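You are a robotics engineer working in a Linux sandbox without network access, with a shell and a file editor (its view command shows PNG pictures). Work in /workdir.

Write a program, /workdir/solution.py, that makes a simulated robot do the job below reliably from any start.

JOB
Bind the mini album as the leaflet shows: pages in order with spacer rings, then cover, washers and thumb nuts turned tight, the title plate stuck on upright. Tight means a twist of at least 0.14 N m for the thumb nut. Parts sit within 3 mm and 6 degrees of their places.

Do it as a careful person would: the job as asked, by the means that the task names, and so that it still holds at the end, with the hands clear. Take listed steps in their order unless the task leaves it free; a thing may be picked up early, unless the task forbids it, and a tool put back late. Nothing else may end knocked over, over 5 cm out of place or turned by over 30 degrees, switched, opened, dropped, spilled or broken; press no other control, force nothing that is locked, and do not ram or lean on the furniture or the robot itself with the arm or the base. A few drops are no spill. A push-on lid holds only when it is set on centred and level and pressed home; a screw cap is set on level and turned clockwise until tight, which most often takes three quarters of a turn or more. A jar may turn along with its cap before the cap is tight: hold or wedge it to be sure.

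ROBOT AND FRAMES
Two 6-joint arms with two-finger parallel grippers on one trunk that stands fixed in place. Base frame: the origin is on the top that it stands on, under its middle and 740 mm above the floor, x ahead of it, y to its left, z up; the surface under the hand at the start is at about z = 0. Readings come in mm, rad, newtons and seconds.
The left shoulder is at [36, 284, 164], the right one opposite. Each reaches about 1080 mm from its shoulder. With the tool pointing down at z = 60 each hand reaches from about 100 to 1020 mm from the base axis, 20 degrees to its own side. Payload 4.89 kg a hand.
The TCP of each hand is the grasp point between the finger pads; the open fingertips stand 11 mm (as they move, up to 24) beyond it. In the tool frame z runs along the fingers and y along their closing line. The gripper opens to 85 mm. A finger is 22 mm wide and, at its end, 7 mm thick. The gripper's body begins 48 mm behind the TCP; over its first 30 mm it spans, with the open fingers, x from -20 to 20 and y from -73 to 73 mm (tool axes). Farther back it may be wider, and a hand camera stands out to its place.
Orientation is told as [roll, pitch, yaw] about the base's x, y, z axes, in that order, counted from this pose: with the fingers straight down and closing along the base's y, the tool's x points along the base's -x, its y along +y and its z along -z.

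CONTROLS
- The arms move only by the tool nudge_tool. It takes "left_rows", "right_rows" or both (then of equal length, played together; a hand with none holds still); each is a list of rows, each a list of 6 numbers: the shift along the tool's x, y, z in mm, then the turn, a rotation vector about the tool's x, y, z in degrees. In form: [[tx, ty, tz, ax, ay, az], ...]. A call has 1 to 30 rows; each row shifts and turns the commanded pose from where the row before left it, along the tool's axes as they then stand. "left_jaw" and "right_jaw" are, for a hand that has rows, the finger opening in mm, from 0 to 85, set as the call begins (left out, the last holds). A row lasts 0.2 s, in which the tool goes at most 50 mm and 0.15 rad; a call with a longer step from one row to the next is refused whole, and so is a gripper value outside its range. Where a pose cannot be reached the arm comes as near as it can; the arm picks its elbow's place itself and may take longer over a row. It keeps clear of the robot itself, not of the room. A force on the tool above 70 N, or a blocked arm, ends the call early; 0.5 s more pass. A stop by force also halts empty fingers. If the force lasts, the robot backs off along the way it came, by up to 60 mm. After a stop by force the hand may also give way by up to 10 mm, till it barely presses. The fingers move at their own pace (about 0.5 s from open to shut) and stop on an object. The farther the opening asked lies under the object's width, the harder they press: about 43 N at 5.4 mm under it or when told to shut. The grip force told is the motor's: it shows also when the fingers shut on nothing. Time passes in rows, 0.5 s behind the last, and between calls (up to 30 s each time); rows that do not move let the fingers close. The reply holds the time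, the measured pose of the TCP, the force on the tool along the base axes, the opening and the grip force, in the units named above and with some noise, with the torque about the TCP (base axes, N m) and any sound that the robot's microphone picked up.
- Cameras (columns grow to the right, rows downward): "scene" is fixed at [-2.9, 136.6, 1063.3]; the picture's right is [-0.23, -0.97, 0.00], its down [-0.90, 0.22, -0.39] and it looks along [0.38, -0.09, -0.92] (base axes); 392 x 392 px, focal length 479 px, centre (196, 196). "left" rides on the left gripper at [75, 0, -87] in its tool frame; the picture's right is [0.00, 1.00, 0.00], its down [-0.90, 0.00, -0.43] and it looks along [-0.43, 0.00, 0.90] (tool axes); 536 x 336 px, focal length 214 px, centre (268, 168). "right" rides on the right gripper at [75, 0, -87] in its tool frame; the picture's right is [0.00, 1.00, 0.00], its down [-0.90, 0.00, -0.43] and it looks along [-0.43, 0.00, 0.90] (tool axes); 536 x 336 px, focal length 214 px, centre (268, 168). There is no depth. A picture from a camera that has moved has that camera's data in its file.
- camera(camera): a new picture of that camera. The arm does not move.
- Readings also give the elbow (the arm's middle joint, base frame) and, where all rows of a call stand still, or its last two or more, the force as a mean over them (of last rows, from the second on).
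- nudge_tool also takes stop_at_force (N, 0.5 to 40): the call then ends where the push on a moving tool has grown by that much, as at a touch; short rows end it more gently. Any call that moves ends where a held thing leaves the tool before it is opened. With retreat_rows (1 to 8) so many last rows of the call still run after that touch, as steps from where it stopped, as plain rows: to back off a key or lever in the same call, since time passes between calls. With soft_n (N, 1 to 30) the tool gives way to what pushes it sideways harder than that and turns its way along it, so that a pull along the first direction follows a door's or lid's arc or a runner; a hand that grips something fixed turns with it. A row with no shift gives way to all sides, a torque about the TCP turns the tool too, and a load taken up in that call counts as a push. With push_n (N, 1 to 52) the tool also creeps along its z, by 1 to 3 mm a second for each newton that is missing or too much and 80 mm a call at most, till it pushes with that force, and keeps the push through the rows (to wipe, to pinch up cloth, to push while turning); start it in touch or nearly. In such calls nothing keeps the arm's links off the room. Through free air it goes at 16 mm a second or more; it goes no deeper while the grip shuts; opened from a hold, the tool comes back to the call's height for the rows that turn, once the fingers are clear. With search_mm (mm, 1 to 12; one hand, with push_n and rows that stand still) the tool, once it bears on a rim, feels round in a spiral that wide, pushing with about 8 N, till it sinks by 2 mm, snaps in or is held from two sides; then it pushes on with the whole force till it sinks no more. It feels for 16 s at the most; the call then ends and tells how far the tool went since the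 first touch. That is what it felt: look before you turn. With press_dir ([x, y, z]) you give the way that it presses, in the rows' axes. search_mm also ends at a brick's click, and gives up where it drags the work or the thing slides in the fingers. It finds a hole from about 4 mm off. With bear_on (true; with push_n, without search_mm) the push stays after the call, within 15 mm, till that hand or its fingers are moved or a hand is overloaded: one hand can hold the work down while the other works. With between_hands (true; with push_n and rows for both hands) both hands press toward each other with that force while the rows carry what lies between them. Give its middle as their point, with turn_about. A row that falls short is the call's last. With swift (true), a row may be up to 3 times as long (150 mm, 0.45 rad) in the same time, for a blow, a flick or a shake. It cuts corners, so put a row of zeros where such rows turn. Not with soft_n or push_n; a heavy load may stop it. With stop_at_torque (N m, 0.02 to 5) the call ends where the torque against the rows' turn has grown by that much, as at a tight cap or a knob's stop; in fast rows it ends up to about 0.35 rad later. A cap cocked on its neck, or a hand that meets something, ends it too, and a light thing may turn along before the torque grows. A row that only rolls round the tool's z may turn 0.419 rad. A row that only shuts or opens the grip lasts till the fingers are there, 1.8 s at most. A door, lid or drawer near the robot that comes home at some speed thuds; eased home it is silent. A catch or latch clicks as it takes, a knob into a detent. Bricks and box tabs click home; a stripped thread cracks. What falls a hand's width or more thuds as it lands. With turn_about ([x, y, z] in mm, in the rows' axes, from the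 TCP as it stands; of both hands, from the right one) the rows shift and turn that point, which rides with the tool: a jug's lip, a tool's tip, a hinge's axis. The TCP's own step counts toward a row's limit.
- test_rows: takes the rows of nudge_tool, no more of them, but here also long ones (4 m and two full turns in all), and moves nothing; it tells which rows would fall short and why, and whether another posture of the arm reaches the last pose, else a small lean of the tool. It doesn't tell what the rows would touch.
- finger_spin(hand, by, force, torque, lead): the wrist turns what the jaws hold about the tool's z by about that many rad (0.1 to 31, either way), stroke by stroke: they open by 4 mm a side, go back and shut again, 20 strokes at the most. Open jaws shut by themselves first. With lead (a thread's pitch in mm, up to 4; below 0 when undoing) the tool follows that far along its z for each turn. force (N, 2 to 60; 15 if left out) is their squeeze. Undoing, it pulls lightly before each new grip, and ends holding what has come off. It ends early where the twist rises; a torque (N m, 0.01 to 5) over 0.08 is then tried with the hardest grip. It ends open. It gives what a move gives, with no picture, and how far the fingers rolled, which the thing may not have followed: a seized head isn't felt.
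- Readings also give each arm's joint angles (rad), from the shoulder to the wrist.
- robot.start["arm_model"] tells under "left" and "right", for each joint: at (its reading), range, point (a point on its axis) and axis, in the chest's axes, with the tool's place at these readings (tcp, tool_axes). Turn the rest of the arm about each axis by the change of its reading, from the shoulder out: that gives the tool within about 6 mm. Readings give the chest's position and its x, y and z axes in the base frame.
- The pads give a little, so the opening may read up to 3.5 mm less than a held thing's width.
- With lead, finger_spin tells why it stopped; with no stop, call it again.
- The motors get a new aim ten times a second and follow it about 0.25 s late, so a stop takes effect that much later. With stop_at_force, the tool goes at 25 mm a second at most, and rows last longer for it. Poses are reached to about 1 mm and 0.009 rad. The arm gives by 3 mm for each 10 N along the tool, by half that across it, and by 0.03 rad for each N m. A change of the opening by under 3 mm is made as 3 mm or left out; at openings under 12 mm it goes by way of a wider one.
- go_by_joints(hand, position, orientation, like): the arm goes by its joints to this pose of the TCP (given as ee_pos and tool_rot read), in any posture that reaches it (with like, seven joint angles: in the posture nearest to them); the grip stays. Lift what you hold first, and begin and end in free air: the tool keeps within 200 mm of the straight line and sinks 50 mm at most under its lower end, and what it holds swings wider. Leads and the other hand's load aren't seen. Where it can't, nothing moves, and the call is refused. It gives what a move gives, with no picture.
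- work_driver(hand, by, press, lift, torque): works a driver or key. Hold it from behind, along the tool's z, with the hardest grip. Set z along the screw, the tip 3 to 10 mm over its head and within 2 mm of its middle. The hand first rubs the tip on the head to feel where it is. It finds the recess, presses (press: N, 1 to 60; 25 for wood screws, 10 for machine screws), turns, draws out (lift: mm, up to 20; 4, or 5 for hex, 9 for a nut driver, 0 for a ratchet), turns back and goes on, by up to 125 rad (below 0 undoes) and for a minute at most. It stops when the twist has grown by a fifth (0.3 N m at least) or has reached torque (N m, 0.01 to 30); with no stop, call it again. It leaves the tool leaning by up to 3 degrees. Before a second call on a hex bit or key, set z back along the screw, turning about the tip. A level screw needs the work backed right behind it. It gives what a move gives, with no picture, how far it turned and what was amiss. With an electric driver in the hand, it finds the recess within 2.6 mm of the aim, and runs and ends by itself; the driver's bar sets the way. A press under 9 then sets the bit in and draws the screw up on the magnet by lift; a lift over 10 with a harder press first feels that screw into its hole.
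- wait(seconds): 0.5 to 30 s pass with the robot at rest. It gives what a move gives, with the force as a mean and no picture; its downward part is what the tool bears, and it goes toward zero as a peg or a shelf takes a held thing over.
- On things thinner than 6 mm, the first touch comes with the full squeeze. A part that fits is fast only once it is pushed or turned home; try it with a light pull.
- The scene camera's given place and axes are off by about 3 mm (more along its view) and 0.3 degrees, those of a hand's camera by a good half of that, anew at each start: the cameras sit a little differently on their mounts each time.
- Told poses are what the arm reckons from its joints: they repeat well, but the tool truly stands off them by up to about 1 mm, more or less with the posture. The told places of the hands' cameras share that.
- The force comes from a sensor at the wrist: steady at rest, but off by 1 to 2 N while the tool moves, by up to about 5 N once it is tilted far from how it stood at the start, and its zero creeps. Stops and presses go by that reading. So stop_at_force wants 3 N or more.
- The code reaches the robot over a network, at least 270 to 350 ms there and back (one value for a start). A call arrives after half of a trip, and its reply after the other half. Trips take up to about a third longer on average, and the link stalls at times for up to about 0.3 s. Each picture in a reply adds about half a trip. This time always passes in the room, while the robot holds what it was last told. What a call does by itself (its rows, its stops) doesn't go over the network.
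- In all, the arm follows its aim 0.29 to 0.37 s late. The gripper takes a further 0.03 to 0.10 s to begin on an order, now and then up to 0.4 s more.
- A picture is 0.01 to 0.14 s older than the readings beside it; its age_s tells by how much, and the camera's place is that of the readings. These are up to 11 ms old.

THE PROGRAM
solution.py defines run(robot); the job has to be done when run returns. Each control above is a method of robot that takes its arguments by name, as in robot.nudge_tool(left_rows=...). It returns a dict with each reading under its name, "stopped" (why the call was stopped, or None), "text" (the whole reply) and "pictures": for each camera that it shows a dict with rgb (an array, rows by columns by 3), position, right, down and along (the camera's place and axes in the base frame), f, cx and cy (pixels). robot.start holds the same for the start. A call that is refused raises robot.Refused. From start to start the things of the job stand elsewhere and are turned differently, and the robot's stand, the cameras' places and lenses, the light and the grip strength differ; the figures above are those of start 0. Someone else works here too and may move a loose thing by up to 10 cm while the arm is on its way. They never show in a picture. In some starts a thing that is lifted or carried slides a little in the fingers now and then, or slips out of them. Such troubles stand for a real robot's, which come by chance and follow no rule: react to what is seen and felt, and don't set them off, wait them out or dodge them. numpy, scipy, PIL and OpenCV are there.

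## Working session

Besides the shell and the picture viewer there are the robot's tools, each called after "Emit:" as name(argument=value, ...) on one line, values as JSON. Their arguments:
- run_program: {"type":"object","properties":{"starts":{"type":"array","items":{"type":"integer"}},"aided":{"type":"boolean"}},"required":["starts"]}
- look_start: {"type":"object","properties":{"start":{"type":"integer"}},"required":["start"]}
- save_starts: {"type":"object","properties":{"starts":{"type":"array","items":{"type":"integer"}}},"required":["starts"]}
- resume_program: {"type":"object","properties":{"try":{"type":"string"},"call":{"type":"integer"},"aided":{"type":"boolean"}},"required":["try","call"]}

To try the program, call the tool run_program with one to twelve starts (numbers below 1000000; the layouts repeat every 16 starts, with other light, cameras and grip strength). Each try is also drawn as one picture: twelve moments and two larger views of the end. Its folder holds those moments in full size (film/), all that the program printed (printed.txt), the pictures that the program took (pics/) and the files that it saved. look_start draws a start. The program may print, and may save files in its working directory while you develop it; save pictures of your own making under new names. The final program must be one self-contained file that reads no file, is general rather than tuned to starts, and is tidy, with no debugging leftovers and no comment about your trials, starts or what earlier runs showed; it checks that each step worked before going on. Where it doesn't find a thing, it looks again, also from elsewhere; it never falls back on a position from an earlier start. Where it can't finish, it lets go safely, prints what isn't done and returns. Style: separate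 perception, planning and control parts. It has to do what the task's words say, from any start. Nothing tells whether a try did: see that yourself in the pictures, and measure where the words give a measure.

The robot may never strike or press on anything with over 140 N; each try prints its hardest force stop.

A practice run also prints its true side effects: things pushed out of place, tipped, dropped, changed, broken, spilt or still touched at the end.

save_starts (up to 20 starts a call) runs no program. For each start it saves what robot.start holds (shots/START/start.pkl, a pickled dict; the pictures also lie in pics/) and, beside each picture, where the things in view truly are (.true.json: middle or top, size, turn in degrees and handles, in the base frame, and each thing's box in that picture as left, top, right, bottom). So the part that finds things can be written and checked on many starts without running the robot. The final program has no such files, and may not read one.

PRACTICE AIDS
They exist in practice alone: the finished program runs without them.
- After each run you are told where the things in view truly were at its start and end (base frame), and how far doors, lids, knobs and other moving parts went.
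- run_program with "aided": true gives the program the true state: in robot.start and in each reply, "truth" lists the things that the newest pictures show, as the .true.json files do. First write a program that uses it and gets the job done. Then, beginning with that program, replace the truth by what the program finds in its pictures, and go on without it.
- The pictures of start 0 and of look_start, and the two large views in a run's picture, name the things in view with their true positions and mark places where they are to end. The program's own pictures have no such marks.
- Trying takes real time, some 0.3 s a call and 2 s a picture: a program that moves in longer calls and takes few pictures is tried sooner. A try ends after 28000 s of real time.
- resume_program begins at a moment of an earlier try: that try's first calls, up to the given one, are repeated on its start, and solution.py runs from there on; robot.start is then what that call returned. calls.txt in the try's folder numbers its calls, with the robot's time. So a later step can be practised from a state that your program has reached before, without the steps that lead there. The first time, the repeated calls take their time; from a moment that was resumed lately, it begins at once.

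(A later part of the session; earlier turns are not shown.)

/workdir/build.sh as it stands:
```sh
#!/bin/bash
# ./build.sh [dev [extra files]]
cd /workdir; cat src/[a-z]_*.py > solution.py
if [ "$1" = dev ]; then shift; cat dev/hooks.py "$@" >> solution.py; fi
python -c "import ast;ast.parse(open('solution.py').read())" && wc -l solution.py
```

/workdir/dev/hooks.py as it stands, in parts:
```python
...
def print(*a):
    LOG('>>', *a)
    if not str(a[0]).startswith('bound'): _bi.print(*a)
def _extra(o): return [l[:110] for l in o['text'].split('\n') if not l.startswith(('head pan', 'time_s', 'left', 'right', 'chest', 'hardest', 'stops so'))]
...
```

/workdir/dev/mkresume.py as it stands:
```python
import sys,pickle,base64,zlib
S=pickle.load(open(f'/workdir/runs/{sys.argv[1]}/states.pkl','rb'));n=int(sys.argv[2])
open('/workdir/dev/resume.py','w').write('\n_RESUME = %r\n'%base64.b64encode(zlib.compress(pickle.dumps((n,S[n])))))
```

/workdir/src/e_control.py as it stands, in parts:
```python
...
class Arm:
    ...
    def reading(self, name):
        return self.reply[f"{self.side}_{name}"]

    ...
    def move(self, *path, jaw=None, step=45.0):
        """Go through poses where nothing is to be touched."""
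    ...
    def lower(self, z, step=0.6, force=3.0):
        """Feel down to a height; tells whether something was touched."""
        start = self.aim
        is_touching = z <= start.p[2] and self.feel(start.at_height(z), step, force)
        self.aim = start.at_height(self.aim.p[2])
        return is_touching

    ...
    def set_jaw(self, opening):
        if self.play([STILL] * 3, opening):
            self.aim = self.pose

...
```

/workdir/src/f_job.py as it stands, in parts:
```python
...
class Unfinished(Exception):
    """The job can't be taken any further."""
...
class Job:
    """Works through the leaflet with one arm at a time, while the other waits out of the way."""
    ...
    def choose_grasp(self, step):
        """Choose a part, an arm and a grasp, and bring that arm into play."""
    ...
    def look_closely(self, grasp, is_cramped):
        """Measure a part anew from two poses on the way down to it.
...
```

```bash
cd /workdir && ./build.sh && cat dev/fixold.py; cat dev/lib.py; cat dev/show.py dev/crop.py; grep -n -A60 "bind call.*title" runs/057_start1001/log.txt | cut -c1-260 | head -70
```

```text
1726 solution.py

def _FIX(job):
    old = job.layout
    if not hasattr(old, 'bound'):
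        new = job.layout = Layout(old.board)
        new.loose = old.loose
        new.fixtures += [b for b in old.fixtures if b.top < 20 and b.margin == 5]
        steps = leaflet_steps()
        new.bound += [Sighting(s.kind, job.album @ s.seat) for s in steps[1:len(steps) - len(job.to_do)]]
        job.is_offered = False
        if job.grasp and not hasattr(job.grasp, 'floor'): LOG('old grasp', job.grasp.__dict__.keys())
    job.layout.__dict__.setdefault('doubted', [])
    if '_FIX2' in globals(): _FIX2(job)
_bind0 = Job.bind
def _bind1(j, step):
    if j.__dict__.pop('is_upset', False) or globals().pop('_UPSET', False):
        try:
            if j.recover(step): return
        except Mishap as m: LOG('first recover', m)
    return _bind0(j, step)
Job.bind = _bind1
import glob,sys,time
sys.path.insert(0,'/workdir/dev')
for f in sorted(glob.glob('/workdir/src/[a-z]_*.py')): exec(compile(open(f).read(),f,'exec'))
from data import *
from mont import mont
np.set_printoptions(suppress=True,linewidth=200,precision=2)
def views(d,side,cal=None):
    cal=cal or Calibration();V=[]
    for x in d['D']:
        if x['side']==side:
            v=View(x['pic'],x['tool'][0],x['jaw'],cal);v.tag=x['tag'];v.truth=x['truth'];V.append(v)
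    return V
def iscal(v): return isinstance(v.tag,str) and v.tag[:3] in('cal','ove')
def calviews(s,d,side):
    sh,p,R=pickle.load(open('/workdir/dev/cal.pkl','rb'))[s,side]
    return views(d,side,Calibration(sh,Pose(p,R),True))
def patch(v,pose,hx,hy,res):
    xs=hx-(np.arange(int(2*hx/res))+.5)*res;ys=hy-(np.arange(int(2*hy/res))+.5)*res
    X,Y=np.meshgrid(xs,ys,indexing='ij');uv=v.project(pose(np.stack([X,Y,0*X],-1)))
    return v.sample(v.rgb,uv,cv2.INTER_CUBIC),v.sample(v.free,uv,cv2.INTER_NEAREST)>0

def kind_of(t,B):
    n=t['name']
    if 'page' in n:
        r=np.array(t['centre'][:2])-B[:2]
        return PAGES[int(np.argmin([apart(r,q) for q in((15,-255),(-90,255),(115,255),(-90,-255))]))]
    return {'spacer ring':RING,'thumb nut':NUT,'flower washer':WASHER,'album front cover':COVER,'title plate':PLATE}.get(n)
def true_pose(t): return flat((*t['centre'][:2],t['foot_top_z'][0]))
def pairs(V):
    return [(a,b) for a,b in zip(V,V[1:]) if a.tag[0]=='c1' and b.tag[0]=='c2']

def load(run):
    D=pickle.load(open(glob.glob(f'/workdir/runs/{run}*/views.pkl')[0] if '_' not in run else f'/workdir/runs/{run}/views.pkl','rb'));V=[]
    last={d['side']:d['cal'] for d in D}
    for n,d in enumerate(D):
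        c=last[d['side']];d['pic']['rgb']=cv2.imdecode(d['pic']['rgb'],1)
        v=View(d['pic'],d['tool'][0],d['jaw'],Calibration(c[0],Pose(c[1],c[2]),True));v.d=d;v.n=n;v.truth=d['truth'];v.tag=d['tag'];V.append(v)
    return V
def overlay(v,kind,pose,scale=2,col=(255,0,0),im=None):
    if im is None: im=cv2.resize(v.rgb,None,fx=scale,fy=scale,interpolation=cv2.INTER_CUBIC)[...,::-1].copy()
    for e in kind.edges_seen_from(pose.inv()(v.camera.p)):
        q=(v.project(pose(e['point']))+0.5)*scale-0.5;cv2.circle(im,tuple(int(round(k)) for k in q),1,col,-1)
    return im
KIND={k.name:k for k in LOOSE_KINDS+[BACK]}
exec(open('/workdir/dev/lib.py').read())
V=load(sys.argv[1]);ims=[]
for n in sys.argv[2:]:
    v=V[int(n)];im=v.rgb[...,::-1].copy();cv2.putText(im,f"{n} {v.tag} {v.d['t']}",(4,14),0,0.5,(255,255,255),1);ims.append(im)
mont(ims,2 if len(ims)<5 else 3,'/workdir/view/show.png',1.0 if len(ims)>4 else 1.3)
# usage: crop.py RUN x y z half n n n ...  -> crops around a 3D point
exec(open('/workdir/dev/lib.py').read())
V=load(sys.argv[1]);p=np.array(list(map(float,sys.argv[2:5])));half=float(sys.argv[5]);ims=[]
ns=[int(n) for n in sys.argv[6:]]
for n in ns:
    v=V[n]
    if not v.shows(p): continue
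    c=v.project(p);s=half*v.f/np.linalg.norm(v.camera.p-p);k=100/s
    im=cv2.warpAffine(v.rgb[...,::-1],np.array([[k,0,100-k*c[0]],[0,k,100-k*c[1]]]),(200,200),flags=cv2.INTER_CUBIC)
    cv2.putText(im,f"{n} {v.tag[:6]} d{np.linalg.norm(v.camera.p-p):.0f}",(2,12),0,0.4,(255,255,255),1);ims.append(im)
mont(ims[:24],8,'/workdir/view/show.png',1.0)
334:[1713.0] == bind call 854 title plate at 59 mm
335-[1718.1]    again #191 title plate [319.81 289.27  18.91] yaw 0.0 tilt 0 {'label': 1.0} seen 1.0 moved [ 0.48 -0.4   0.2 ] [('late', [320.0, 290.0, 19.0], -90.0, 0)]
336-[1720.3]    again #192 title plate [319.67 289.32  19.42] yaw 0.1 tilt 0 {'label': 1.0} seen 2.0 moved [-0.14  0.04  0.5 ] [('late', [320.0, 290.0, 19.0], -90.0, 0)]
337-[1727.8]    took title plate shift 0 l p[319.6 289.6  41.7] aim[319.6  289.37  42.12] yaw 89.9 F[-0.8, -0.9, 0.0] Tz 0.0 w 21.6 g 0.2 want [319.67 289.32  42.12]
338-[1730.5]    inhand #193 title plate [ 1.84 -0.38 -0.  ] -0.06 {'label': 0.47} 0.62 [311.88  33.    99.9 ] []
339-[1730.5] >> title plate at 59 mm: it has shifted in the fingers
340-[1730.5] == recover call 865 title plate at 59 mm
341-[1777.8] stock [] missing ['title plate']
342-[1832.7] stock [('late', 317, 283, 12, 0.56, 0)] missing []
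343-[1836.6]    seated #217 cover [319.86  34.97  57.06] yaw -0.9 tilt 0 {'frame': 0.99, 'outline': 0.89} seen 2.0 off [-0.03 -0.12  0.01] [('page', [320.0, 35.0, 50.0], -91.0, 0), ('over', [320.0, 35.0, 57.0], -91.0, 0)]
344-[1836.6]    seated #217 cover [319.86  34.97  57.06] yaw -0.9 tilt 0 {'frame': 0.99, 'outline': 0.89} seen 2.0 off [-0.03 -0.12  0.01] [('page', [320.0, 35.0, 50.0], -91.0, 0), ('over', [320.0, 35.0, 57.0], -91.0, 0)]
345-[1841.1]    again #218 title plate [321.59 283.82  13.03] yaw 0.8 tilt 0 {'label': 0.72} seen 1.0 moved [3.83 0.01 0.2 ] []
346-[1843.3]    again #219 title plate [321.56 283.67  12.95] yaw 0.7 tilt 0 {'label': 0.72} seen 2.0 moved [-0.03 -0.16 -0.08] []
347-[1875.5] stock [('late', 305, 391, 0, 0.6, 0)] missing []
348-[1875.5] >> title plate at 59 mm: it isn't where it was seen
349-[1875.5] == recover call 974 title plate at 59 mm
350-[1881.3]    seated #228 cover [319.85  34.94  57.22] yaw -0.9 tilt 0 {'frame': 0.99, 'outline': 0.88} seen 2.0 off [-0.01 -0.02  0.17] [('page', [320.0, 35.0, 50.0], -91.0, 0), ('over', [320.0, 35.0, 57.0], -91.0, 0)]
351-[1881.3]    seated #228 cover [319.85  34.94  57.22] yaw -0.9 tilt 0 {'frame': 0.99, 'outline': 0.88} seen 2.0 off [-0.01 -0.03  0.17] [('page', [320.0, 35.0, 50.0], -91.0, 0), ('over', [320.0, 35.0, 57.0], -91.0, 0)]
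352-[1904.4]    seated #230 cover [319.91  34.97  55.88] yaw -0.8 tilt 0 {'frame': 1.0, 'outline': 0.89} seen 2.0 off [ 0.06  0.03 -1.17] [('page', [320.0, 35.0, 50.0], -91.0, 0), ('over', [320.0, 35.0, 57.0], -91.0, 0)]
353-[1904.4]    seated #230 cover [319.91  34.97  55.89] yaw -0.8 tilt 0 {'frame': 1.0, 'outline': 0.89} seen 2.0 off [ 0.06  0.03 -1.16] [('page', [320.0, 35.0, 50.0], -91.0, 0), ('over', [320.0, 35.0, 57.0], -91.0, 0)]
354-[1909.2]    again #231 title plate [304.83 390.58  -0.57] yaw -179.7 tilt 0 {'label': 0.53} seen 1.0 moved [-0.72 -1.09  0.02] []
355-[1935.8] stock [('late', 338, 285, 9, 0.84, 11)] missing []
356-[1935.8] >> title plate at 59 mm: it isn't where it was seen
357-[1935.8] == recover call 1016 title plate at 59 mm
358-[1941.6]    seated #238 cover [319.84  34.95  56.03] yaw -0.8 tilt 0 {'frame': 1.0, 'outline': 0.88} seen 2.0 off [-0.07 -0.03 -1.02] [('page', [320.0, 35.0, 50.0], -91.0, 0), ('over', [320.0, 35.0, 57.0], -91.0, 0)]
359-[1941.6]    seated #238 cover [319.84  34.94  56.03] yaw -0.8 tilt 0 {'frame': 1.0, 'outline': 0.88} seen 2.0 off [-0.07 -0.03 -1.02] [('page', [320.0, 35.0, 50.0], -91.0, 0), ('over', [320.0, 35.0, 57.0], -91.0, 0)]
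360-[1954.5]    seated #240 cover [319.78  34.97  57.02] yaw -0.9 tilt 0 {'frame': 0.99, 'outline': 0.89} seen 2.0 off [-0.05  0.03 -0.03] [('page', [320.0, 35.0, 50.0], -91.0, 0), ('over', [320.0, 35.0, 57.0], -91.0, 0)]
361-[1954.5]    seated #240 cover [319.78  34.98  57.02] yaw -0.9 tilt 0 {'frame': 0.99, 'outline': 0.89} seen 2.0 off [-0.05  0.03 -0.03] [('page', [320.0, 35.0, 50.0], -91.0, 0), ('over', [320.0, 35.0, 57.0], -91.0, 0)]
362-[1959.1]    again #241 title plate [338.44 288.11   7.57] yaw 0.7 tilt 22 {'label': 0.69} seen 1.0 moved [-0.12  2.41 -2.37] [('late', [342.0, 284.0, 11.0], -90.0, 180)]
363-[1961.5]    again #242 title plate [339.97 288.56   5.82] yaw -0.3 tilt 26 {'label': 0.73} seen 2.0 moved [ 1.54  0.45 -1.76] [('late', [342.0, 284.0, 11.0], -90.0, 180)]
364-[1993.7] stock [('late', 321, 294, 13, 0.58, 0)] missing []
365-[1993.7] >> title plate at 59 mm: it isn't where it was seen
366-[1993.7] == recover call 1056 title plate at 59 mm
367-[1998.8]    seated #251 cover [319.78  34.95  57.19] yaw -0.9 tilt 0 {'frame': 1.0, 'outline': 0.89} seen 2.0 off [-0.   -0.03  0.14] [('page', [320.0, 35.0, 50.0], -91.0, 0), ('over', [320.0, 35.0, 57.0], -91.0, 0)]
368-[1998.8]    seated #251 cover [319.78  34.95  57.19] yaw -0.9 tilt 0 {'frame': 1.0, 'outline': 0.89} seen 2.0 off [-0.   -0.03  0.14] [('page', [320.0, 35.0, 50.0], -91.0, 0), ('over', [320.0, 35.0, 57.0], -91.0, 0)]
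369-[2003.4]    again #252 title plate [321.25 295.01  13.23] yaw -179.3 tilt 0 {'label': 0.66} seen 1.0 moved [0.02 0.11 0.2 ] []
370-[2005.6]    again #253 title plate [321.35 294.91  13.21] yaw -179.5 tilt 0 {'label': 0.66} seen 2.0 moved [ 0.1  -0.11 -0.02] []
371-[2037.8] stock [] missing ['title plate']
372-[2037.8] >> title plate at 59 mm: it isn't where it was seen
373-[2037.8] == recover call 1089 title plate at 59 mm
374-[2044.0]    seated #262 cover [319.82  34.99  57.09] yaw -1.0 tilt 0 {'frame': 0.99, 'outline': 0.89} seen 2.0 off [0.04 0.04 0.04] [('page', [320.0, 35.0, 50.0], -91.0, 0), ('over', [320.0, 35.0, 57.0], -91.0, 0)]
375-[2044.0]    seated #262 cover [319.82  34.99  57.09] yaw -1.0 tilt 0 {'frame': 0.99, 'outline': 0.89} seen 2.0 off [0.04 0.04 0.04] [('page', [320.0, 35.0, 50.0], -91.0, 0), ('over', [320.0, 35.0, 57.0], -91.0, 0)]
376-[2098.9] stock [('late', 270, 394, -2, 0.78, 0)] missing []
377-[2121.9]    seated #279 cover [319.89  34.99  55.89] yaw -0.8 tilt 0 {'frame': 0.99, 'outline': 0.89} seen 2.0 off [ 0.07 -0.   -1.16] [('page', [320.0, 35.0, 50.0], -91.0, 0), ('over', [320.0, 35.0, 57.0], -91.0, 0)]
378-[2121.9]    seated #279 cover [319.89  34.99  55.89] yaw -0.8 tilt 0 {'frame': 0.99, 'outline': 0.89} seen 2.0 off [ 0.07 -0.   -1.16] [('page', [320.0, 35.0, 50.0], -91.0, 0), ('over', [320.0, 35.0, 57.0], -91.0, 0)]
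379-[2126.8]    again #280 title plate [270.45 391.26  -2.76] yaw 2.2 tilt 0 {'label': 0.6} seen 1.0 moved [ 0.06 -3.24 -0.04] []
380-[2129.0]    again #281 title plate [270.8  391.26  -2.54] yaw 2.7 tilt 0 {'label': 0.58} seen 2.0 moved [0.35 0.   0.22] []
381-[2156.1] stock [('late', 338, 285, 9, 0.83, 9)] missing []
382-[2156.1] >> title plate at 59 mm: it isn't where it was seen
383-[2156.1] == recover call 1180 title plate at 59 mm
384-[2162.0]    seated #288 cover [320.    34.85  55.75] yaw -0.8 tilt 0 {'frame': 1.0, 'outline': 0.88} seen 2.0 off [ 0.11 -0.15 -1.3 ] [('page', [320.0, 35.0, 50.0], -91.0, 0), ('over', [320.0, 35.0, 57.0], -91.0, 0)]
385-[2162.0]    seated #288 cover [320.    34.85  55.76] yaw -0.8 tilt 0 {'frame': 1.0, 'outline': 0.88} seen 2.0 off [ 0.11 -0.14 -1.29] [('page', [320.0, 35.0, 50.0], -91.0, 0), ('over', [320.0, 35.0, 57.0], -91.0, 0)]
386-[2175.1]    seated #290 cover [319.74  35.08  56.97] yaw -0.9 tilt 0 {'frame': 1.0, 'outline': 0.88} seen 2.0 off [-0.26  0.24 -0.08] [('page', [320.0, 35.0, 50.0], -91.0, 0), ('over', [320.0, 35.0, 57.0], -91.0, 0)]
387-[2175.1]    seated #290 cover [319.74  35.08  56.97] yaw -0.9 tilt 0 {'frame': 1.0, 'outline': 0.88} seen 2.0 off [-0.26  0.24 -0.08] [('page', [320.0, 35.0, 50.0], -91.0, 0), ('over', [320.0, 35.0, 57.0], -91.0, 0)]
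388-[2196.1]    seated #292 cover [319.92  34.81  56.03] yaw -0.8 tilt 0 {'frame': 1.0, 'outline': 0.86} seen 2.0 off [ 0.18 -0.28 -1.02] [('page', [320.0, 35.0, 50.0], -91.0, 0), ('over', [320.0, 35.0, 57.0], -91.0, 0)]
389-[2196.1]    seated #292 cover [319.92  34.81  56.03] yaw -0.8 tilt 0 {'frame': 1.0, 'outline': 0.86} seen 2.0 off [ 0.18 -0.28 -1.02] [('page', [320.0, 35.0, 50.0], -91.0, 0), ('over', [320.0, 35.0, 57.0], -91.0, 0)]
390-[2201.1] >> title plate at 59 mm: neither hand can get at it
391-[2201.1] == recover call 1205 title plate at 59 mm
392-[2206.2]    seated #294 cover [319.86  34.95  55.72] yaw -0.9 tilt 0 {'frame': 1.0, 'outline': 0.88} seen 2.0 off [-0.06  0.14 -1.33] [('page', [320.0, 35.0, 50.0], -91.0, 0), ('over', [320.0, 35.0, 57.0], -91.0, 0)]
393-[2206.2]    seated #294 cover [319.86  34.95  55.72] yaw -0.9 tilt 0 {'frame': 1.0, 'outline': 0.88} seen 2.0 off [-0.06  0.14 -1.33] [('page', [320.0, 35.0, 50.0], -91.0, 0), ('over', [320.0, 35.0, 57.0], -91.0, 0)]
394-[2223.0]    seated #296 cover [319.68  34.91  56.94] yaw -1.0 tilt 0 {'frame': 1.0, 'outline': 0.88} seen 2.0 off [-0.17 -0.04 -0.11] [('page', [320.0, 35.0, 50.0], -91.0, 0), ('over', [320.0, 35.0, 57.0], -91.0, 0)]
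```

```bash
cd /workdir && awk '$1>=854 && $1<=868' runs/057_start1001/full.txt | cut -c1-250; cat runs/057_start1001/printed.txt | tail -30 | cut -c1-200; grep -h "took title" runs/05*/log.txt runs/04*/log.txt | cut -c1-170
```

```text
854 1713.0 nudge_ l 3 {'left_jaw': 31.0} [339.1, -7.6, 88.6] [0.002, -0.002, -0.534] [-0.7, -1.2, 0.1] 30.9 0.1 []
856 1718.1 nudge_ l 19 {'left_jaw': 33.0} [319.0, 335.0, 135.9] [0.002, 0.002, 1.569] [-1.0, -1.1, -0.2] 33.6 0.2 []
858 1720.3 nudge_ l 4 {'left_jaw': 33.0} [319.3, 289.8, 76.2] [0.002, -0.002, 1.569] [-0.4, -0.8, 0.6] 33.6 0.0 []
860 1722.1 nudge_ l 2 {} [319.3, 289.6, 55.8] [0.002, -0.002, 1.569] [-0.4, -0.6, 0.5] 33.6 0.1 []
861 1724.5 nudge_ l 7 {'stop_at_force': 5} [319.6, 289.6, 41.7] [0.002, 0.0, 1.569] [-1.0, -1.0, 0.2] 33.6 0.1 []
862 1726.3 nudge_ l 3 {'left_jaw': 26.0} [319.6, 289.6, 41.8] [0.002, 0.0, 1.569] [-1.0, -1.1, 0.4] 25.6 0.1 []
863 1727.8 nudge_ l 3 {'left_jaw': 21.2} [319.6, 289.6, 41.7] [0.002, 0.0, 1.569] [-0.8, -0.9, 0.0] 21.6 0.2 []
864 1730.5 nudge_ l 9 {} [311.3, 35.1, 122.4] [-0.002, 0.002, 1.561] [-0.5, -0.8, 0.6] 21.6 0.0 []
866 1732.5 nudge_ l 3 {} [311.3, 35.2, 122.3] [-0.002, 0.004, 1.561] [-0.4, -0.6, 0.5] 21.6 0.1 []
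868 1735.5 nudge_ l 9 {} [319.3, 288.9, 61.9] [0.0, 0.006, 1.569] [-1.1, -0.8, 0.8] 21.6 0.1 []
spacer ring on the right post at 26 mm: it isn't where it was seen
spacer ring on the right post at 26 mm: the left arm stopped: dropped for a test
spacer ring on the right post at 36 mm: the left arm stopped: dropped for a test
spacer ring on the right post at 47 mm: it has to be laid down and taken anew
thumb nut on the left post at 62 mm: the left arm stopped: dropped for a test
thumb nut on the right post at 62 mm: it has to be laid down and taken anew
thumb nut on the right post at 62 mm: the left arm stopped: dropped for a test
title plate at 59 mm: it has shifted in the fingers
title plate at 59 mm: it isn't where it was seen
title plate at 59 mm: it isn't where it was seen
title plate at 59 mm: it isn't where it was seen
title plate at 59 mm: it isn't where it was seen
title plate at 59 mm: it isn't where it was seen
title plate at 59 mm: neither hand can get at it
title plate at 59 mm: it isn't where it was seen
title plate at 59 mm: it isn't where it was seen
Stopped: the title plate at 59 mm couldn't be bound
Not done: title plate at 59 mm
[1502.6]    took title plate shift 0 l p[319.2 339.5  41.8] aim[319.36 339.83  42.34] yaw 90.1 F[-0.1, -0.6, 1.0] Tz -0.04 w 21.6 g 0.8 want [319.4  339.91  42.34]
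[1354.9]    took title plate shift 0 l p[371.8 340.1  42. ] aim[370.15 340.08  42.23] yaw 89.7 F[0.2, 0.4, 1.0] Tz 0.0 w 21.4 g 1.2 want [369.94 340.22  42.23]
[1341.0]    took title plate shift 0 l p[370.4 339.   40.9] aim[370.19 339.2   41.22] yaw 89.9 F[0.3, -0.2, 0.7] Tz 0.01 w 21.6 g 0.3 want [370.31 339.25  41.22]
[1361.9]    took title plate shift 0 l p[318.5 341.   42. ] aim[319.52 340.77  42.1 ] yaw 90.2 F[-0.1, -0.6, 0.5] Tz 0.0 w 21.4 g 1.3 want [319.7  340.69  42.1 ]
[1233.3]    took title plate shift 0 l p[370.4 239.7  41.7] aim[370.74 239.81  41.37] yaw 89.9 F[3.2, 0.9, 1.5] Tz 0.05 w 21.6 g 1.2 want [371.02 239.78  41.37]
[1690.6]    took title plate shift 0 l p[319.2 341.3  41.8] aim[320.15 341.16  41.74] yaw 90.0 F[-1.8, -0.2, -0.9] Tz 0.0 w 21.6 g 0.4 want [320.36 341.13  41.74]
[1243.7]    took title plate shift 0 l p[369.3 289.5  42.6] aim[369.63 289.1   42.4 ] yaw 89.9 F[-0.7, 0.1, 1.0] Tz 0.0 w 21.6 g 0.2 want [369.74 289.07  42.4 ]
[1370.8]    took title plate shift 0 l p[366.8 243.3  38. ] aim[366.2  243.32  38.48] yaw 91.1 F[-0.2, -0.1, 0.7] Tz -0.01 w 21.6 g 1.0 want [366.26 243.3   38.48]
[1333.9]    took title plate shift 0 l p[369.8 240.2  42.2] aim[369.3  240.18  42.07] yaw 89.9 F[0.2, 0.9, 1.4] Tz -0.01 w 21.6 g 1.1 want [369.22 240.21  42.07]
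[1453.0]    took title plate shift 0 l p[319.7 338.2  42.8] aim[320.78 338.13  43.11] yaw 90.4 F[-0.3, 1.1, 0.0] Tz 0.0 w 21.6 g 1.3 want [321.07 338.07  43.11]
[1493.7]    took title plate shift 0 l p[320.4 289.8  42.4] aim[319.47 289.69  42.28] yaw 89.6 F[-0.5, -0.1, 0.2] Tz -0.03 w 21.6 g 1.0 want [319.39 289.64  42.28]
[1403.1]    took title plate shift 0 l p[370.2 339.2  41.2] aim[369.8  338.85  41.52] yaw 90.0 F[0.4, -0.5, 0.4] Tz 0.0 w 21.4 g 1.7 want [369.8  338.79  41.52]
[1380.5]    took title plate shift 0 l p[321.  289.7  43.3] aim[320.3  289.26  43.33] yaw 90.1 F[0.4, 0.3, 0.2] Tz 0.0 w 21.7 g 0.7 want [320.4  289.22  43.33]
[1753.3]    took title plate shift 0 l p[318.1 340.8  41.6] aim[319.04 340.91  41.53] yaw 90.1 F[0.2, -0.6, 0.6] Tz 0.01 w 21.6 g 0.6 want [319.28 340.99  41.53]
[1727.8]    took title plate shift 0 l p[319.6 289.6  41.7] aim[319.6  289.37  42.12] yaw 89.9 F[-0.8, -0.9, 0.0] Tz 0.0 w 21.6 g 0.2 want [319.67 289.32  42.12]
[1930.4]    took title plate shift 0 l p[370.  339.5  41.6] aim[369.6  339.6   41.42] yaw 90.3 F[-3.5, 0.2, 2.0] Tz 0.01 w 21.6 g 1.8 want [369.44 339.7   41.42]
[1411.1]    took title plate shift 0 l p[369.4 239.   42.2] aim[369.88 239.07  42.31] yaw 90.0 F[1.1, 0.6, 1.3] Tz 0.02 w 21.6 g 1.3 want [370.15 239.09  42.31]
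[1379.1]    took title plate shift 0 l p[371.4 340.   42.5] aim[370.11 340.24  42.14] yaw 89.5 F[0.7, -0.1, 1.7] Tz 0.01 w 21.5 g 0.4 want [369.96 340.22  42.14]
[1425.5]    took title plate shift 0 l p[369.7 340.4  41.5] aim[369.95 340.38  41.76] yaw 89.9 F[0.8, 0.6, -0.9] Tz 0.02 w 21.6 g 1.0 want [370.01 340.4   41.76]
[1502.1]    took title plate shift 0 l p[318.8 340.4  42.3] aim[319.19 340.08  42.23] yaw 90.2 F[0.7, -0.5, 0.7] Tz -0.04 w 21.6 g 1.1 want [319.37 340.    42.23]
[1308.2]    took title plate shift 0 l p[370.2 339.6  41.7] aim[370.18 339.58  41.65] yaw 90.1 F[-0.5, 0.3, 0.0] Tz 0.01 w 21.8 g 1.6 want [370.3  339.62  41.65]
[1314.5]    took title plate shift 0 l p[319.6 339.4  42.7] aim[320.04 339.36  43.11] yaw 90.0 F[-0.4, -0.4, 0.9] Tz -0.03 w 21.6 g 1.1 want [320.27 339.27  43.11]
[1254.1]    took title plate shift 0 l p[368.6 239.5  42. ] aim[369.49 239.29  41.98] yaw 90.3 F[0.6, 0.8, 1.3] Tz 0.03 w 21.6 g 0.6 want [369.72 239.21  41.98]
[1447.5]    took title plate shift 0 l p[319.3 339.7  41.2] aim[319.89 340.08  41.95] yaw 90.1 F[0.6, -1.0, 0.6] Tz -0.01 w 21.6 g 1.3 want [320.11 340.18  41.95]
[1375.2]    took title plate shift 0 l p[319.2 339.4  41.3] aim[319.67 339.91  41.69] yaw 90.1 F[1.2, 0.0, -0.1] Tz -0.01 w 21.6 g 0.6 want [319.79 339.97  41.69]
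[1661.8]    took title plate shift 0 l p[318.4 338.7  41.1] aim[318.84 338.62  41.69] yaw 89.7 F[-0.7, -1.7, -0.8] Tz -0.04 w 21.5 g 0.8 want [318.84 338.62  41.69]
[1263.9]    took title plate shift 0 l p[370.2 288.5  41.9] aim[370.59 288.53  41.78] yaw 90.1 F[1.9, -0.3, 0.6] Tz 0.04 w 21.6 g 1.5 want [370.89 288.54  41.78]
[1545.5]    took title plate shift 0 l p[320.  291.2  40.7] aim[319.77 290.66  41.26] yaw 90.1 F[-0.3, -1.5, -0.7] Tz 0.03 w 21.6 g 1.0 want [319.71 290.5   41.26]
[1587.0]    took title plate shift 0 l p[370.8 339.8  42.3] aim[370.31 339.78  42.18] yaw 90.2 F[0.9, -0.6, -0.1] Tz 0.01 w 21.6 g 0.5 want [370.28 339.76  42.18]
[1502.0]    took title plate shift 0 l p[318.5 340.   42.4] aim[319.17 339.93  42.42] yaw 90.0 F[0.5, -0.3, 1.1] Tz -0.03 w 21.6 g 1.3 want [319.39 339.94  42.42]
[1501.8]    took title plate shift 0 l p[319.  340.1  42.3] aim[319.24 339.93  42.51] yaw 90.2 F[0.3, -0.5, 0.4] Tz -0.03 w 21.6 g 1.3 want [319.38 339.96  42.51]
```

```bash
cd /workdir && python dev/show.py 057_start1001 191 192 193 241 && ls runs/051_start54 && cat runs/051_start54/printed.txt | cut -c1-200 | tail -30
```

```text
calls.txt
film
film.png
full.txt
log.txt
pics
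printed.txt
solution.py
states.pkl
views.pkl
spacer ring on the right post at 47 mm: it has to be laid down and taken anew
title plate at 59 mm: it has shifted in the fingers
title plate at 59 mm: it wasn't felt under the fingertip
The album is bound.
```

View /workdir/view/show.png

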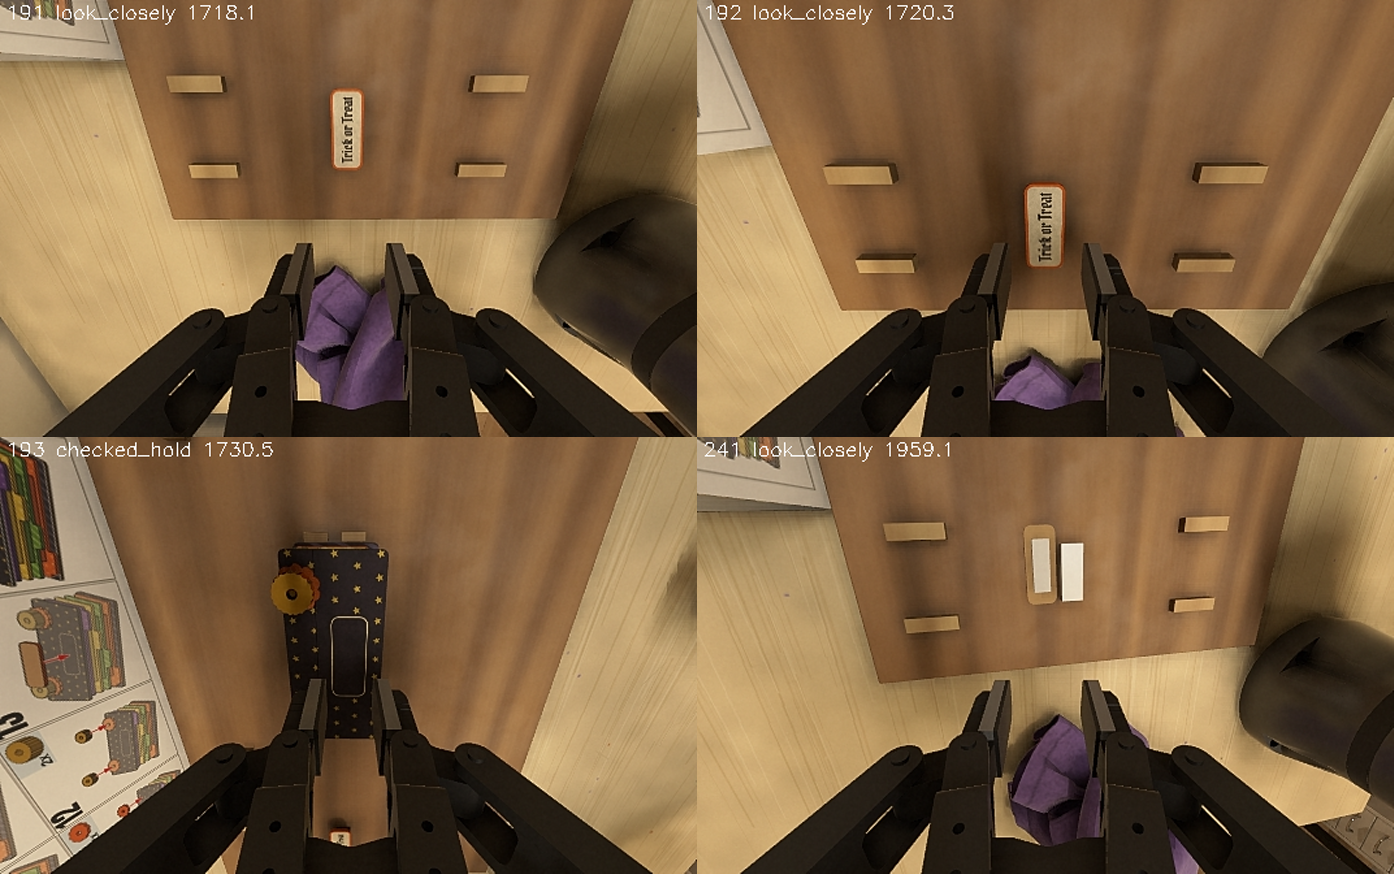

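```bash
cd /workdir && grep -n -A22 "bind call.*title" runs/051_start54/log.txt | cut -c1-220 | head -40; awk '$1>=868 && $1<=875' runs/057_start1001/full.txt | cut -c1-250; grep -n "inhand.*title" runs/05*/log.txt | cut -c1-200
```

```text
261:[1229.9] == bind call 556 title plate at 59 mm
262-[1233.5]    again #114 title plate [369.71 289.11  20.06] yaw -0.2 tilt 0 {'label': 1.0} seen 1.0 moved [0.03 0.73 0.31] []
263-[1235.8]    again #115 title plate [369.74 289.07  19.7 ] yaw -0.1 tilt 0 {'label': 1.0} seen 2.0 moved [ 0.03 -0.04 -0.37] []
264-[1243.7]    took title plate shift 0 l p[369.3 289.5  42.6] aim[369.63 289.1   42.4 ] yaw 89.9 F[-0.7, 0.1, 1.0] Tz 0.0 w 21.6 g 0.2 want [369.74 289.07  42.4 ]
265-[1246.4]    inhand #116 title plate [1.46 1.39 0.  ] -0.01 {'label': 0.47} 0.78 [359.18  32.43  98.66] []
266-[1246.4] >> title plate at 59 mm: it has shifted in the fingers
267-[1246.4] == recover call 567 title plate at 59 mm
268-[1295.1] stock [] missing ['title plate']
269-[1304.8] shift 126 [-0.15 -0.81 -0.18]
270-[1351.7] stock [('late', 366, 243, 16, 0.65, 0)] missing []
271-[1355.8]    seated #140 cover [369.73  34.43  57.07] yaw -0.4 tilt 0 {'frame': 1.0, 'outline': 0.9} seen 2.0 off [ 0.07 -0.08  0.02] []
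272-[1355.8]    seated #140 cover [369.73  34.43  57.07] yaw -0.4 tilt 0 {'frame': 1.0, 'outline': 0.9} seen 2.0 off [ 0.07 -0.08  0.02] []
273-[1360.5]    again #141 title plate [366.24 243.27  16.1 ] yaw 1.2 tilt 0 {'label': 1.0} seen 1.0 moved [0.18 0.05 0.02] []
274-[1362.8]    again #142 title plate [366.26 243.3   15.78] yaw 1.2 tilt 0 {'label': 0.9} seen 2.0 moved [ 0.02  0.03 -0.31] []
275-[1370.8]    took title plate shift 0 l p[366.8 243.3  38. ] aim[366.2  243.32  38.48] yaw 91.1 F[-0.2, -0.1, 0.7] Tz -0.01 w 21.6 g 1.0 want [366.26 243.3   38.48]
276-[1373.3]    inhand #143 title plate [ 0.2  -0.17  0.  ] 0.08 {'label': 0.71} 0.60 [361.59  34.38  99.47] []
277-[1377.5]    touch to 83.3 l p[361.5  34.6  85.5] aim[361.14  34.68  85.5 ] yaw 89.3 F[-0.1, 0.2, 0.6] Tz -0.01 w 21.6 g 1.2
278-[1403.2] >> title plate at 59 mm: it wasn't felt under the fingertip
279-[1403.2] == recover call 672 title plate at 59 mm
280-[1430.6]    seated #145 cover [369.51  34.4   56.94] yaw -0.4 tilt 0 {'frame': 0.62, 'outline': 0.89} seen 2.0 off [-0.22 -0.03 -0.11] []
281-[1430.6]    seated #145 cover [369.51  34.4   56.94] yaw -0.5 tilt 0 {'frame': 0.62, 'outline': 0.89} seen 2.0 off [-0.22 -0.03 -0.11] []
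282-[1430.6]    seated #145 title plate [361.49  34.73  61.86] yaw -1.0 tilt 0 {'label': 0.99} seen 2.0 off [0.48 0.26 0.06] []
283-[1430.6]    seated #145 cover [369.51  34.4   56.94] yaw -0.5 tilt 0 {'frame': 0.62, 'outline': 0.89} seen 2.0 off [-0.   -0.   -0.11] []
868 1735.5 nudge_ l 9 {} [319.3, 288.9, 61.9] [0.0, 0.006, 1.569] [-1.1, -0.8, 0.8] 21.6 0.1 []
869 1741.7 nudge_ l 26 {'stop_at_force': 3.0} [319.4, 289.2, 41.3] [0.0, 0.006, 1.569] [0.0, -0.1, 1.3] 21.6 0.4 []
870 1743.0 nudge_ l 2 {} [319.5, 289.1, 41.4] [0.0, 0.006, 1.569] [-0.2, -0.5, 1.3] 21.6 0.5 []
871 1744.8 nudge_ l 3 {'left_jaw': 30.0} [319.5, 289.1, 41.4] [0.0, 0.006, 1.569] [-0.5, -0.2, 1.0] 29.6 0.1 []
872 1746.1 nudge_ l 2 {} [319.8, 289.2, 67.0] [-0.002, 0.006, 1.569] [-1.2, -0.6, 0.4] 29.6 0.0 []
873 1750.2 nudge_ l 16 {} [304.7, 34.5, 169.2] [0.002, 0.0, 0.002] [-0.9, 0.0, 0.2] 29.6 0.1 []
875 1753.7 nudge_ l 11 {'left_jaw': 85.0} [323.2, 278.3, 172.8] [-0.004, -0.175, -1.216] [-0.9, -0.9, 0.3] 85.3 0.1 []
runs/050_start24/log.txt:5:[1505.4]    inhand #2 title plate [ 0.59 -0.03 -0.  ] -0.13 {'label': 1.0} 0.55 [311.47  85.84  99.22] [('late', [312.0, 86.0, 99.0], -91.0, 0)]
runs/051_start48/log.txt:274:[1357.7]    inhand #118 title plate [ 0.45  0.01 -0.  ] -0.12 {'label': 1.0} 0.59 [362.46  84.6   99.71] []
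runs/051_start49/log.txt:286:[1343.8]    inhand #129 title plate [-0.16 -0.02 -0.  ] -0.11 {'label': 1.0} 0.59 [362.26  85.38  99.36] []
runs/051_start50/log.txt:282:[1364.8]    inhand #129 title plate [ 0.38  0.07 -0.  ] -0.11 {'label': 1.0} 0.55 [311.68  85.21  98.62] []
runs/051_start52/log.txt:280:[1236.1]    inhand #105 title plate [-0.13 -0.19 -0.  ] -0.04 {'label': 1.0} 0.59 [363.2  -15.32  98.56] []
runs/051_start53/log.txt:791:[1693.4]    inhand #148 title plate [ 0.37  0.07 -0.  ] -0.12 {'label': 1.0} 0.62 [311.92  86.36  98.86] []
runs/051_start54/log.txt:265:[1246.4]    inhand #116 title plate [1.46 1.39 0.  ] -0.01 {'label': 0.47} 0.78 [359.18  32.43  98.66] []
runs/051_start54/log.txt:276:[1373.3]    inhand #143 title plate [ 0.2  -0.17  0.  ] 0.08 {'label': 0.71} 0.60 [361.59  34.38  99.47] []
runs/051_start55/log.txt:254:[1336.7]    inhand #105 title plate [ 0.59  0.18 -0.  ] -0.01 {'label': 1.0} 0.59 [361.49 -14.24  99.5 ] []
runs/051_start56/log.txt:314:[1455.8]    inhand #149 title plate [ 0.41 -0.07 -0.  ] -0.09 {'label': 1.0} 0.60 [311.86  82.24  98.81] []
runs/051_start57/log.txt:737:[1496.4]    inhand #151 title plate [ 0.4   0.12 -0.  ] -0.06 {'label': 1.0} 0.62 [311.75  35.35  99.35] []
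runs/051_start58/log.txt:300:[1405.8]    inhand #130 title plate [-0.57 -0.19 -0.  ] -0.03 {'label': 1.0} 0.59 [361.94  84.04  98.72] []
runs/051_start59/log.txt:282:[1383.3]    inhand #129 title plate [0.14 0.16 0.  ] -0.10 {'label': 1.0} 0.55 [311.84  35.19  98.88] []
runs/057_start1000/log.txt:355:[1756.0]    inhand #199 title plate [ 0.02  0.15 -0.  ] -0.12 {'label': 1.0} 0.59 [311.93  86.45  99.18] [('late', [312.0, 86.0, 99.0], -91.0, 0)]
runs/057_start1001/log.txt:338:[1730.5]    inhand #193 title plate [ 1.84 -0.38 -0.  ] -0.06 {'label': 0.47} 0.62 [311.88  33.    99.9 ] []
runs/057_start1007/log.txt:313:[1933.2]    inhand #181 title plate [-0.36  0.06 -0.  ] -0.01 {'label': 1.0} 0.62 [361.49  85.71  99.14] [('late', [362.0, 86.0, 99.0], -92.0, 0)]
```

```bash
cd /workdir && python dev/mkresume.py 057_start1001 854 && cat > dev/x.py <<'EOF'

def _bind(j, step):
    grasp, c = j.choose_grasp(step)
    j.layout.loose.remove(grasp.part)
    j.look_closely(grasp, c)
    arm, pose = j.arm, grasp.pose
    arm.move(pose + (0, 0, 14)); arm.lower(pose.p[2], step=2.0, force=5)
    for s in (0.6, 0.8, 0.8, 0.9, 0.95, 1.0, 1.05, 1.1, 1.2, 1.3, 1.4, 1.5, 1.6, 1.8, 2.0):
        arm.set_jaw(26); arm.set_jaw(22 - s)
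        g = [arm.reading('grip_force')]
        for _ in range(3):
            arm.set_jaw(None); g.append(arm.reading('grip_force'))
        _bi.print(s, arm.opening, g, _extra(arm.reply))
    arm.set_jaw(33)
    raise Unfinished('test')
Job.bind = _bind
EOF
./build.sh dev dev/resume.py dev/x.py
```

```text
1872 solution.py
```

Emit:
resume_program(try="057_start1001", call=854, aided=true)

```text
start 1001: the program ran to its end; ended at 1851 s after 84 calls; force stops 0; side effects: none; picture: runs/058_start1001/film.png
truly, at the start (base frame, mm): album page middle [320.0, -220.0, 21.0], turned -90.0 degrees; album page middle [215.0, 290.0, 21.0], turned -90.0 degrees; album page middle [420.0, 290.0, 21.0], turned -90.0 degrees; spacer ring middle [273.0, -102.0, 12.0], turned -175.0 degrees; album page middle [215.0, -220.0, 21.0], turned -90.0 degrees; spacer ring middle [523.0, 329.0, 4.0], turned -119.0 degrees; album front cover middle [421.0, -220.0, 18.0], turned -90.0 degrees; title plate middle [320.0, 290.0, 19.0], turned -90.0 degrees; flower washer middle [410.0, 160.0, 18.0], turned -90.0 degrees; flower washer middle [410.0, -90.0, 18.0], turned -90.0 degrees; thumb nut middle [420.0, 95.0, 14.0], turned -90.0 degrees; thumb nut middle [500.0, -223.0, 6.0], turned -163.0 degrees; album leaflet middle [566.0, 35.0, 133.0], turned -90.0 degrees; album back cover middle [320.0, 35.0, 40.0], turned -90.0 degrees; album project board middle [305.0, 35.0, 8.0], turned -90.0 degrees; cotton napkin middle [304.0, -438.0, 23.0], its own corners [[310.0, -448.0, 1.0], [264.0, -535.0, 1.0], [329.0, -464.0, 1.0], [351.0, -316.0, 1.0]], 21% lying open
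truly, at the end (base frame, mm): album page middle [319.0, 35.0, 17.0], turned -91.0 degrees; album page middle [320.0, 35.0, 28.0], turned -91.0 degrees; album page middle [320.0, 35.0, 39.0], turned -91.0 degrees; album page middle [320.0, 35.0, 50.0], turned -91.0 degrees; album front cover middle [320.0, 35.0, 57.0], turned -91.0 degrees; title plate middle [319.0, 290.0, 19.0], turned -90.0 degrees; flower washer middle [340.0, 77.0, 60.0], turned -91.0 degrees; thumb nut middle [340.0, 77.0, 68.0], turned 180.0 degrees; thumb nut middle [339.0, -7.0, 68.0], turned 80.0 degrees; album back cover middle [320.0, 35.0, 40.0], turned -91.0 degrees; album project board middle [305.0, 35.0, 8.0], turned -90.0 degrees; album leaflet middle [566.0, 35.0, 133.0], turned -90.0 degrees
0.6 21.6 [0.8, 0.0, 0.3, 0.0] []
0.8 21.6 [1.2, 0.8, 1.4, 1.5] []
0.8 21.6 [0.6, 0.4, 0.3, 0.7] []
0.9 21.6 [1.4, 1.3, 1.3, 1.5] []
0.95 21.6 [0.1, 0.3, 0.2, 0.5] []
1.0 21.6 [1.2, 1.7, 1.5, 1.6] []
1.05 21.6 [1.2, 2.2, 1.7, 2.0] []
1.1 21.6 [0.3, 0.4, 0.6, 0.9] []
1.2 21.6 [1.5, 1.5, 1.7, 1.4] []
1.3 21.6 [1.5, 2.1, 1.2, 1.6] []
1.4 21.6 [1.6, 1.9, 1.9, 1.7] []
1.5 21.6 [1.9, 2.3, 1.7, 2.0] []
1.6 21.6 [1.6, 1.7, 2.6, 1.8] []
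1.8 21.6 [2.1, 1.9, 1.4, 1.9] []
2.0 21.6 [2.6, 3.2, 3.0, 2.8] []
Stopped: test
Not done: title plate at 59 mm
```

```bash
cd /workdir && grep -il "crack" runs/*/*.txt | head -20; grep -ih -B3 -A2 "crack" runs/*/printed.txt runs/*/log.txt runs/*/full.txt 2>/dev/null | cut -c1-220 | head -60
```

```text
runs/011_start0/log.txt
runs/012_start0/log.txt
runs/012_start13/log.txt
runs/012_start4/log.txt
runs/013_start0/log.txt
runs/013_start13/log.txt
runs/013_start4/log.txt
turn [389.8, 127.1, 89.9] [0.0, 0.007, -1.658] F [0.8, 0.2, -0.1] T [0.03, 0.0, 0.05] w 20.6 42.5 t 794.1 []
turn [389.4, 127.0, 90.0] [0.002, 0.009, -1.748] F [0.4, 0.6, 0.5] T [-0.01, 0.1, 0.0] w 20.3 42.8 t 795.7 []
    nutdone [([390.0, 127.0, 68.0], 137.0, 0), ([347.0, 235.0, 14.0], -70.0, 0)]
grip [370.2, 339.8, 41.8] [0.002, -0.004, 1.571] F [0.2, 0.2, 0.4] T [-0.02, 0.02, -0.01] w 16.1 9.8 t 813.9 ['heard: crack']
    plate [([369.0, 340.0, 103.0], -91.0, 0)]
    plate1 [([361.0, 86.0, 71.0], -91.0, 0)]
--
grip 21.5 [369.6, 340.4, 42.0] [0.0, 0.0, 1.567] F [-0.2, 0.1, 0.6] T [-0.01, -0.04, 0.0] w 21.7 1.3 t 23.4 []
grip 21 [369.6, 340.4, 42.0] [0.0, 0.0, 1.567] F [0.1, 0.1, 0.6] T [-0.01, 0.03, -0.01] w 21.7 0.3 t 27.1 []
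grip 20.5 [369.6, 340.4, 42.0] [0.0, 0.0, 1.567] F [0.1, 0.0, 0.5] T [0.01, 0.02, 0.0] w 21.7 2.9 t 30.8 []
RESYNC [369.61208496 340.37800977  41.98488172] [-0.  0.  0.] [ 0. -0. -0.] ['heard: crack', 'stopped in row 4 (left hand): the held thing left the tool; the commanded pose is now the measured one']
left go [369.6 340.4  42. ] -> [369.6, 340.4, 42.0] [0.0, 0.0, 1.567] F [0.0, 0.0, 0.5] w 20.3 0.0 stopped in row 4 (left hand): the held thing left the tool; the commanded pose is now the measured one [] t 34.2
grip 20 [369.6, 340.4, 42.0] [0.0, 0.0, 1.567] F [0.0, 0.0, 0.5] T [0.01, 0.01, 0.0] w 20.3 0.0 t 34.2 ['heard: crack', 'stopped in row 4 (left hand): the held thing left the tool; the commanded pose is now the measured 
    post [([370.0, 340.0, 19.0], -89.0, 0)]
end 1798211017.51656
--
grip 18 [369.6, 240.1, 42.1] [0.0, 0.0, 1.569] F [0.2, 0.0, 0.4] T [0.0, 0.02, 0.0] w 20.7 7.1 t 39.9 []
grip 17 [369.6, 240.1, 42.2] [0.0, 0.0, 1.569] F [0.2, -0.1, 0.3] T [0.0, 0.03, 0.0] w 19.5 7.9 t 43.7 []
grip 16 [369.6, 240.1, 42.3] [0.0, 0.0, 1.569] F [0.1, -0.3, 0.2] T [0.03, 0.01, 0.0] w 18.7 10.3 t 47.4 []
grip 15 [369.6, 240.1, 42.3] [0.0, 0.0, 1.569] F [0.0, 0.2, 0.1] T [-0.05, 0.01, 0.0] w 17.9 11.5 t 51.2 ['heard: crack']
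    post [([369.0, 240.0, 19.0], -90.0, 0)]
end 1798211028.3929012
--
grip 18 [369.8, 239.5, 41.3] [0.0, -0.002, 1.567] F [0.5, 0.6, 0.5] T [-0.1, 0.07, 0.01] w 20.0 6.6 t 39.7 []
grip 17 [369.8, 239.5, 41.4] [0.0, -0.002, 1.567] F [0.3, 0.6, 0.5] T [-0.1, 0.05, 0.01] w 20.0 12.3 t 43.4 []
grip 16 [369.8, 239.5, 41.4] [0.0, -0.002, 1.567] F [0.4, 0.5, 0.5] T [-0.08, 0.05, 0.0] w 18.5 13.0 t 47.1 []
grip 15 [369.9, 239.5, 41.5] [0.0, -0.002, 1.567] F [0.6, 0.2, 0.3] T [-0.04, 0.08, 0.01] w 17.5 15.4 t 50.8 ['heard: crack']
    post [([370.0, 240.0, 19.0], -90.0, 0)]
end 1798211029.4006896
--
1 (21.7, 2.5, False, [-0.2, 0.1, 0.8]) (21.7, 2.4, False, [-0.4, -0.2, 0.0]) [([370.0, 341.0, 25.0], -90.0, 0)]
1.5 (21.3, 3.4, False, [0.2, -0.1, 0.9]) (21.3, 3.7, False, [0.2, -0.2, -0.2]) [([370.0, 340.0, 25.0], -90.0, 1)]
1.5 (21.3, 4.2, False, [0.2, 0.2, 3.0]) (21.3, 3.4, False, [0.2, -0.3, 0.1]) [([370.0, 341.0, 25.0], -90.0, 0)]
RESYNC [370.  340.   41.7] [0.3 0.1 0. ] [0. 0. 0.] ['heard: crack', 'stopped in row 5 (left hand): the held thing left the tool; the commanded pose is now the measured one']
left go [370.  340.   41.7] -> [370.3, 340.1, 41.7] [-0.002, -0.003, 1.573] F [-0.1, 0.0, 0.4] w 19.6 0.1 stopped in row 5 (left hand): the held thing left the tool; the commanded pose is now the measured one [] t 46.7
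2 (19.6, 0.1, True, [-0.1, 0.0, 0.4]) (19.6, 0.0, False, [0.2, -0.1, 0.0]) [([370.0, 341.0, 19.0], -90.0, 0)]
--
1.5 (53.4, 0.6, False, [1.0, -0.2, 0.1]) (53.4, 1.0, False, [0.2, -0.5, -0.5]) [([370.0, 240.0, 25.0], -90.0, 0)]
2 (53.0, 2.0, False, [0.2, -0.5, 0.3]) (53.0, 2.4, False, [0.1, -0.1, -0.3]) [([370.0, 240.0, 25.0], -90.0, 0)]
2 (52.6, 3.4, False, [-0.5, -0.3, 0.5]) (52.6, 3.0, False, [0.2, -0.3, -1.0]) [([370.0, 241.0, 25.0], -90.0, 0)]
RESYNC [370.         240.          37.79411765] [0.  0.3 0.1] [-0.  0. -0.] ['heard: crack', 'stopped in row 4 (left hand): the held thing left the tool; the commanded pose is now the measured one']
left go [370.  240.   37.8] -> [370.0, 240.3, 37.9] [-0.002, 0.0, -0.002] F [-0.1, -0.5, 0.2] w 52.6 0.0 stopped in row 4 (left hand): the held thing left the tool; the commanded pose is now the measured one [] t 63.5
2 (52.6, 0.0, True, [-0.1, -0.5, 0.2]) (52.6, 0.0, False, [0.3, 0.3, -0.2]) [([370.0, 241.0, 19.0], -90.0, 0)]
--
2 (21.2, 3.9, False, [0.9, -0.3, 0.5]) (21.2, 3.6, False, [1.1, 0.8, 0.6]) [([370.0, 241.0, 25.0], -90.0, 0)]
2 (21.2, 4.4, False, [0.2, 0.2, -0.5]) (21.2, 4.1, False, [0.4, -0.2, 0.1]) [([370.0, 241.0, 25.0], -90.0, 0)]
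2 (21.2, 4.4, False, [0.5, 1.2, 1.0]) (21.2, 4.0, False, [0.1, 0.1, -0.3]) [([370.0, 241.0, 25.0], -90.0, 0)]
RESYNC [370.  240.   36.2] [ 0.3 -0.1  0.2] [0. 0. 0.] ['heard: crack', 'stopped in row 5 (left hand): the held thing left the tool; the commanded pose is now the measured one']
left go [370.  240.   36.2] -> [370.3, 239.9, 36.4] [0.002, -0.002, 1.569] F [0.5, -0.3, 0.5] w 20.0 0.1 stopped in row 5 (left hand): the held thing left the tool; the commanded pose is now the measured one [] t 70.7
2.5 (20.0, 0.1, True, [0.5, -0.3, 0.5]) (20.0, 0.0, False, [0.3, -0.1, -0.2]) [([370.0, 241.0, 19.0], -90.0, 0)]
```

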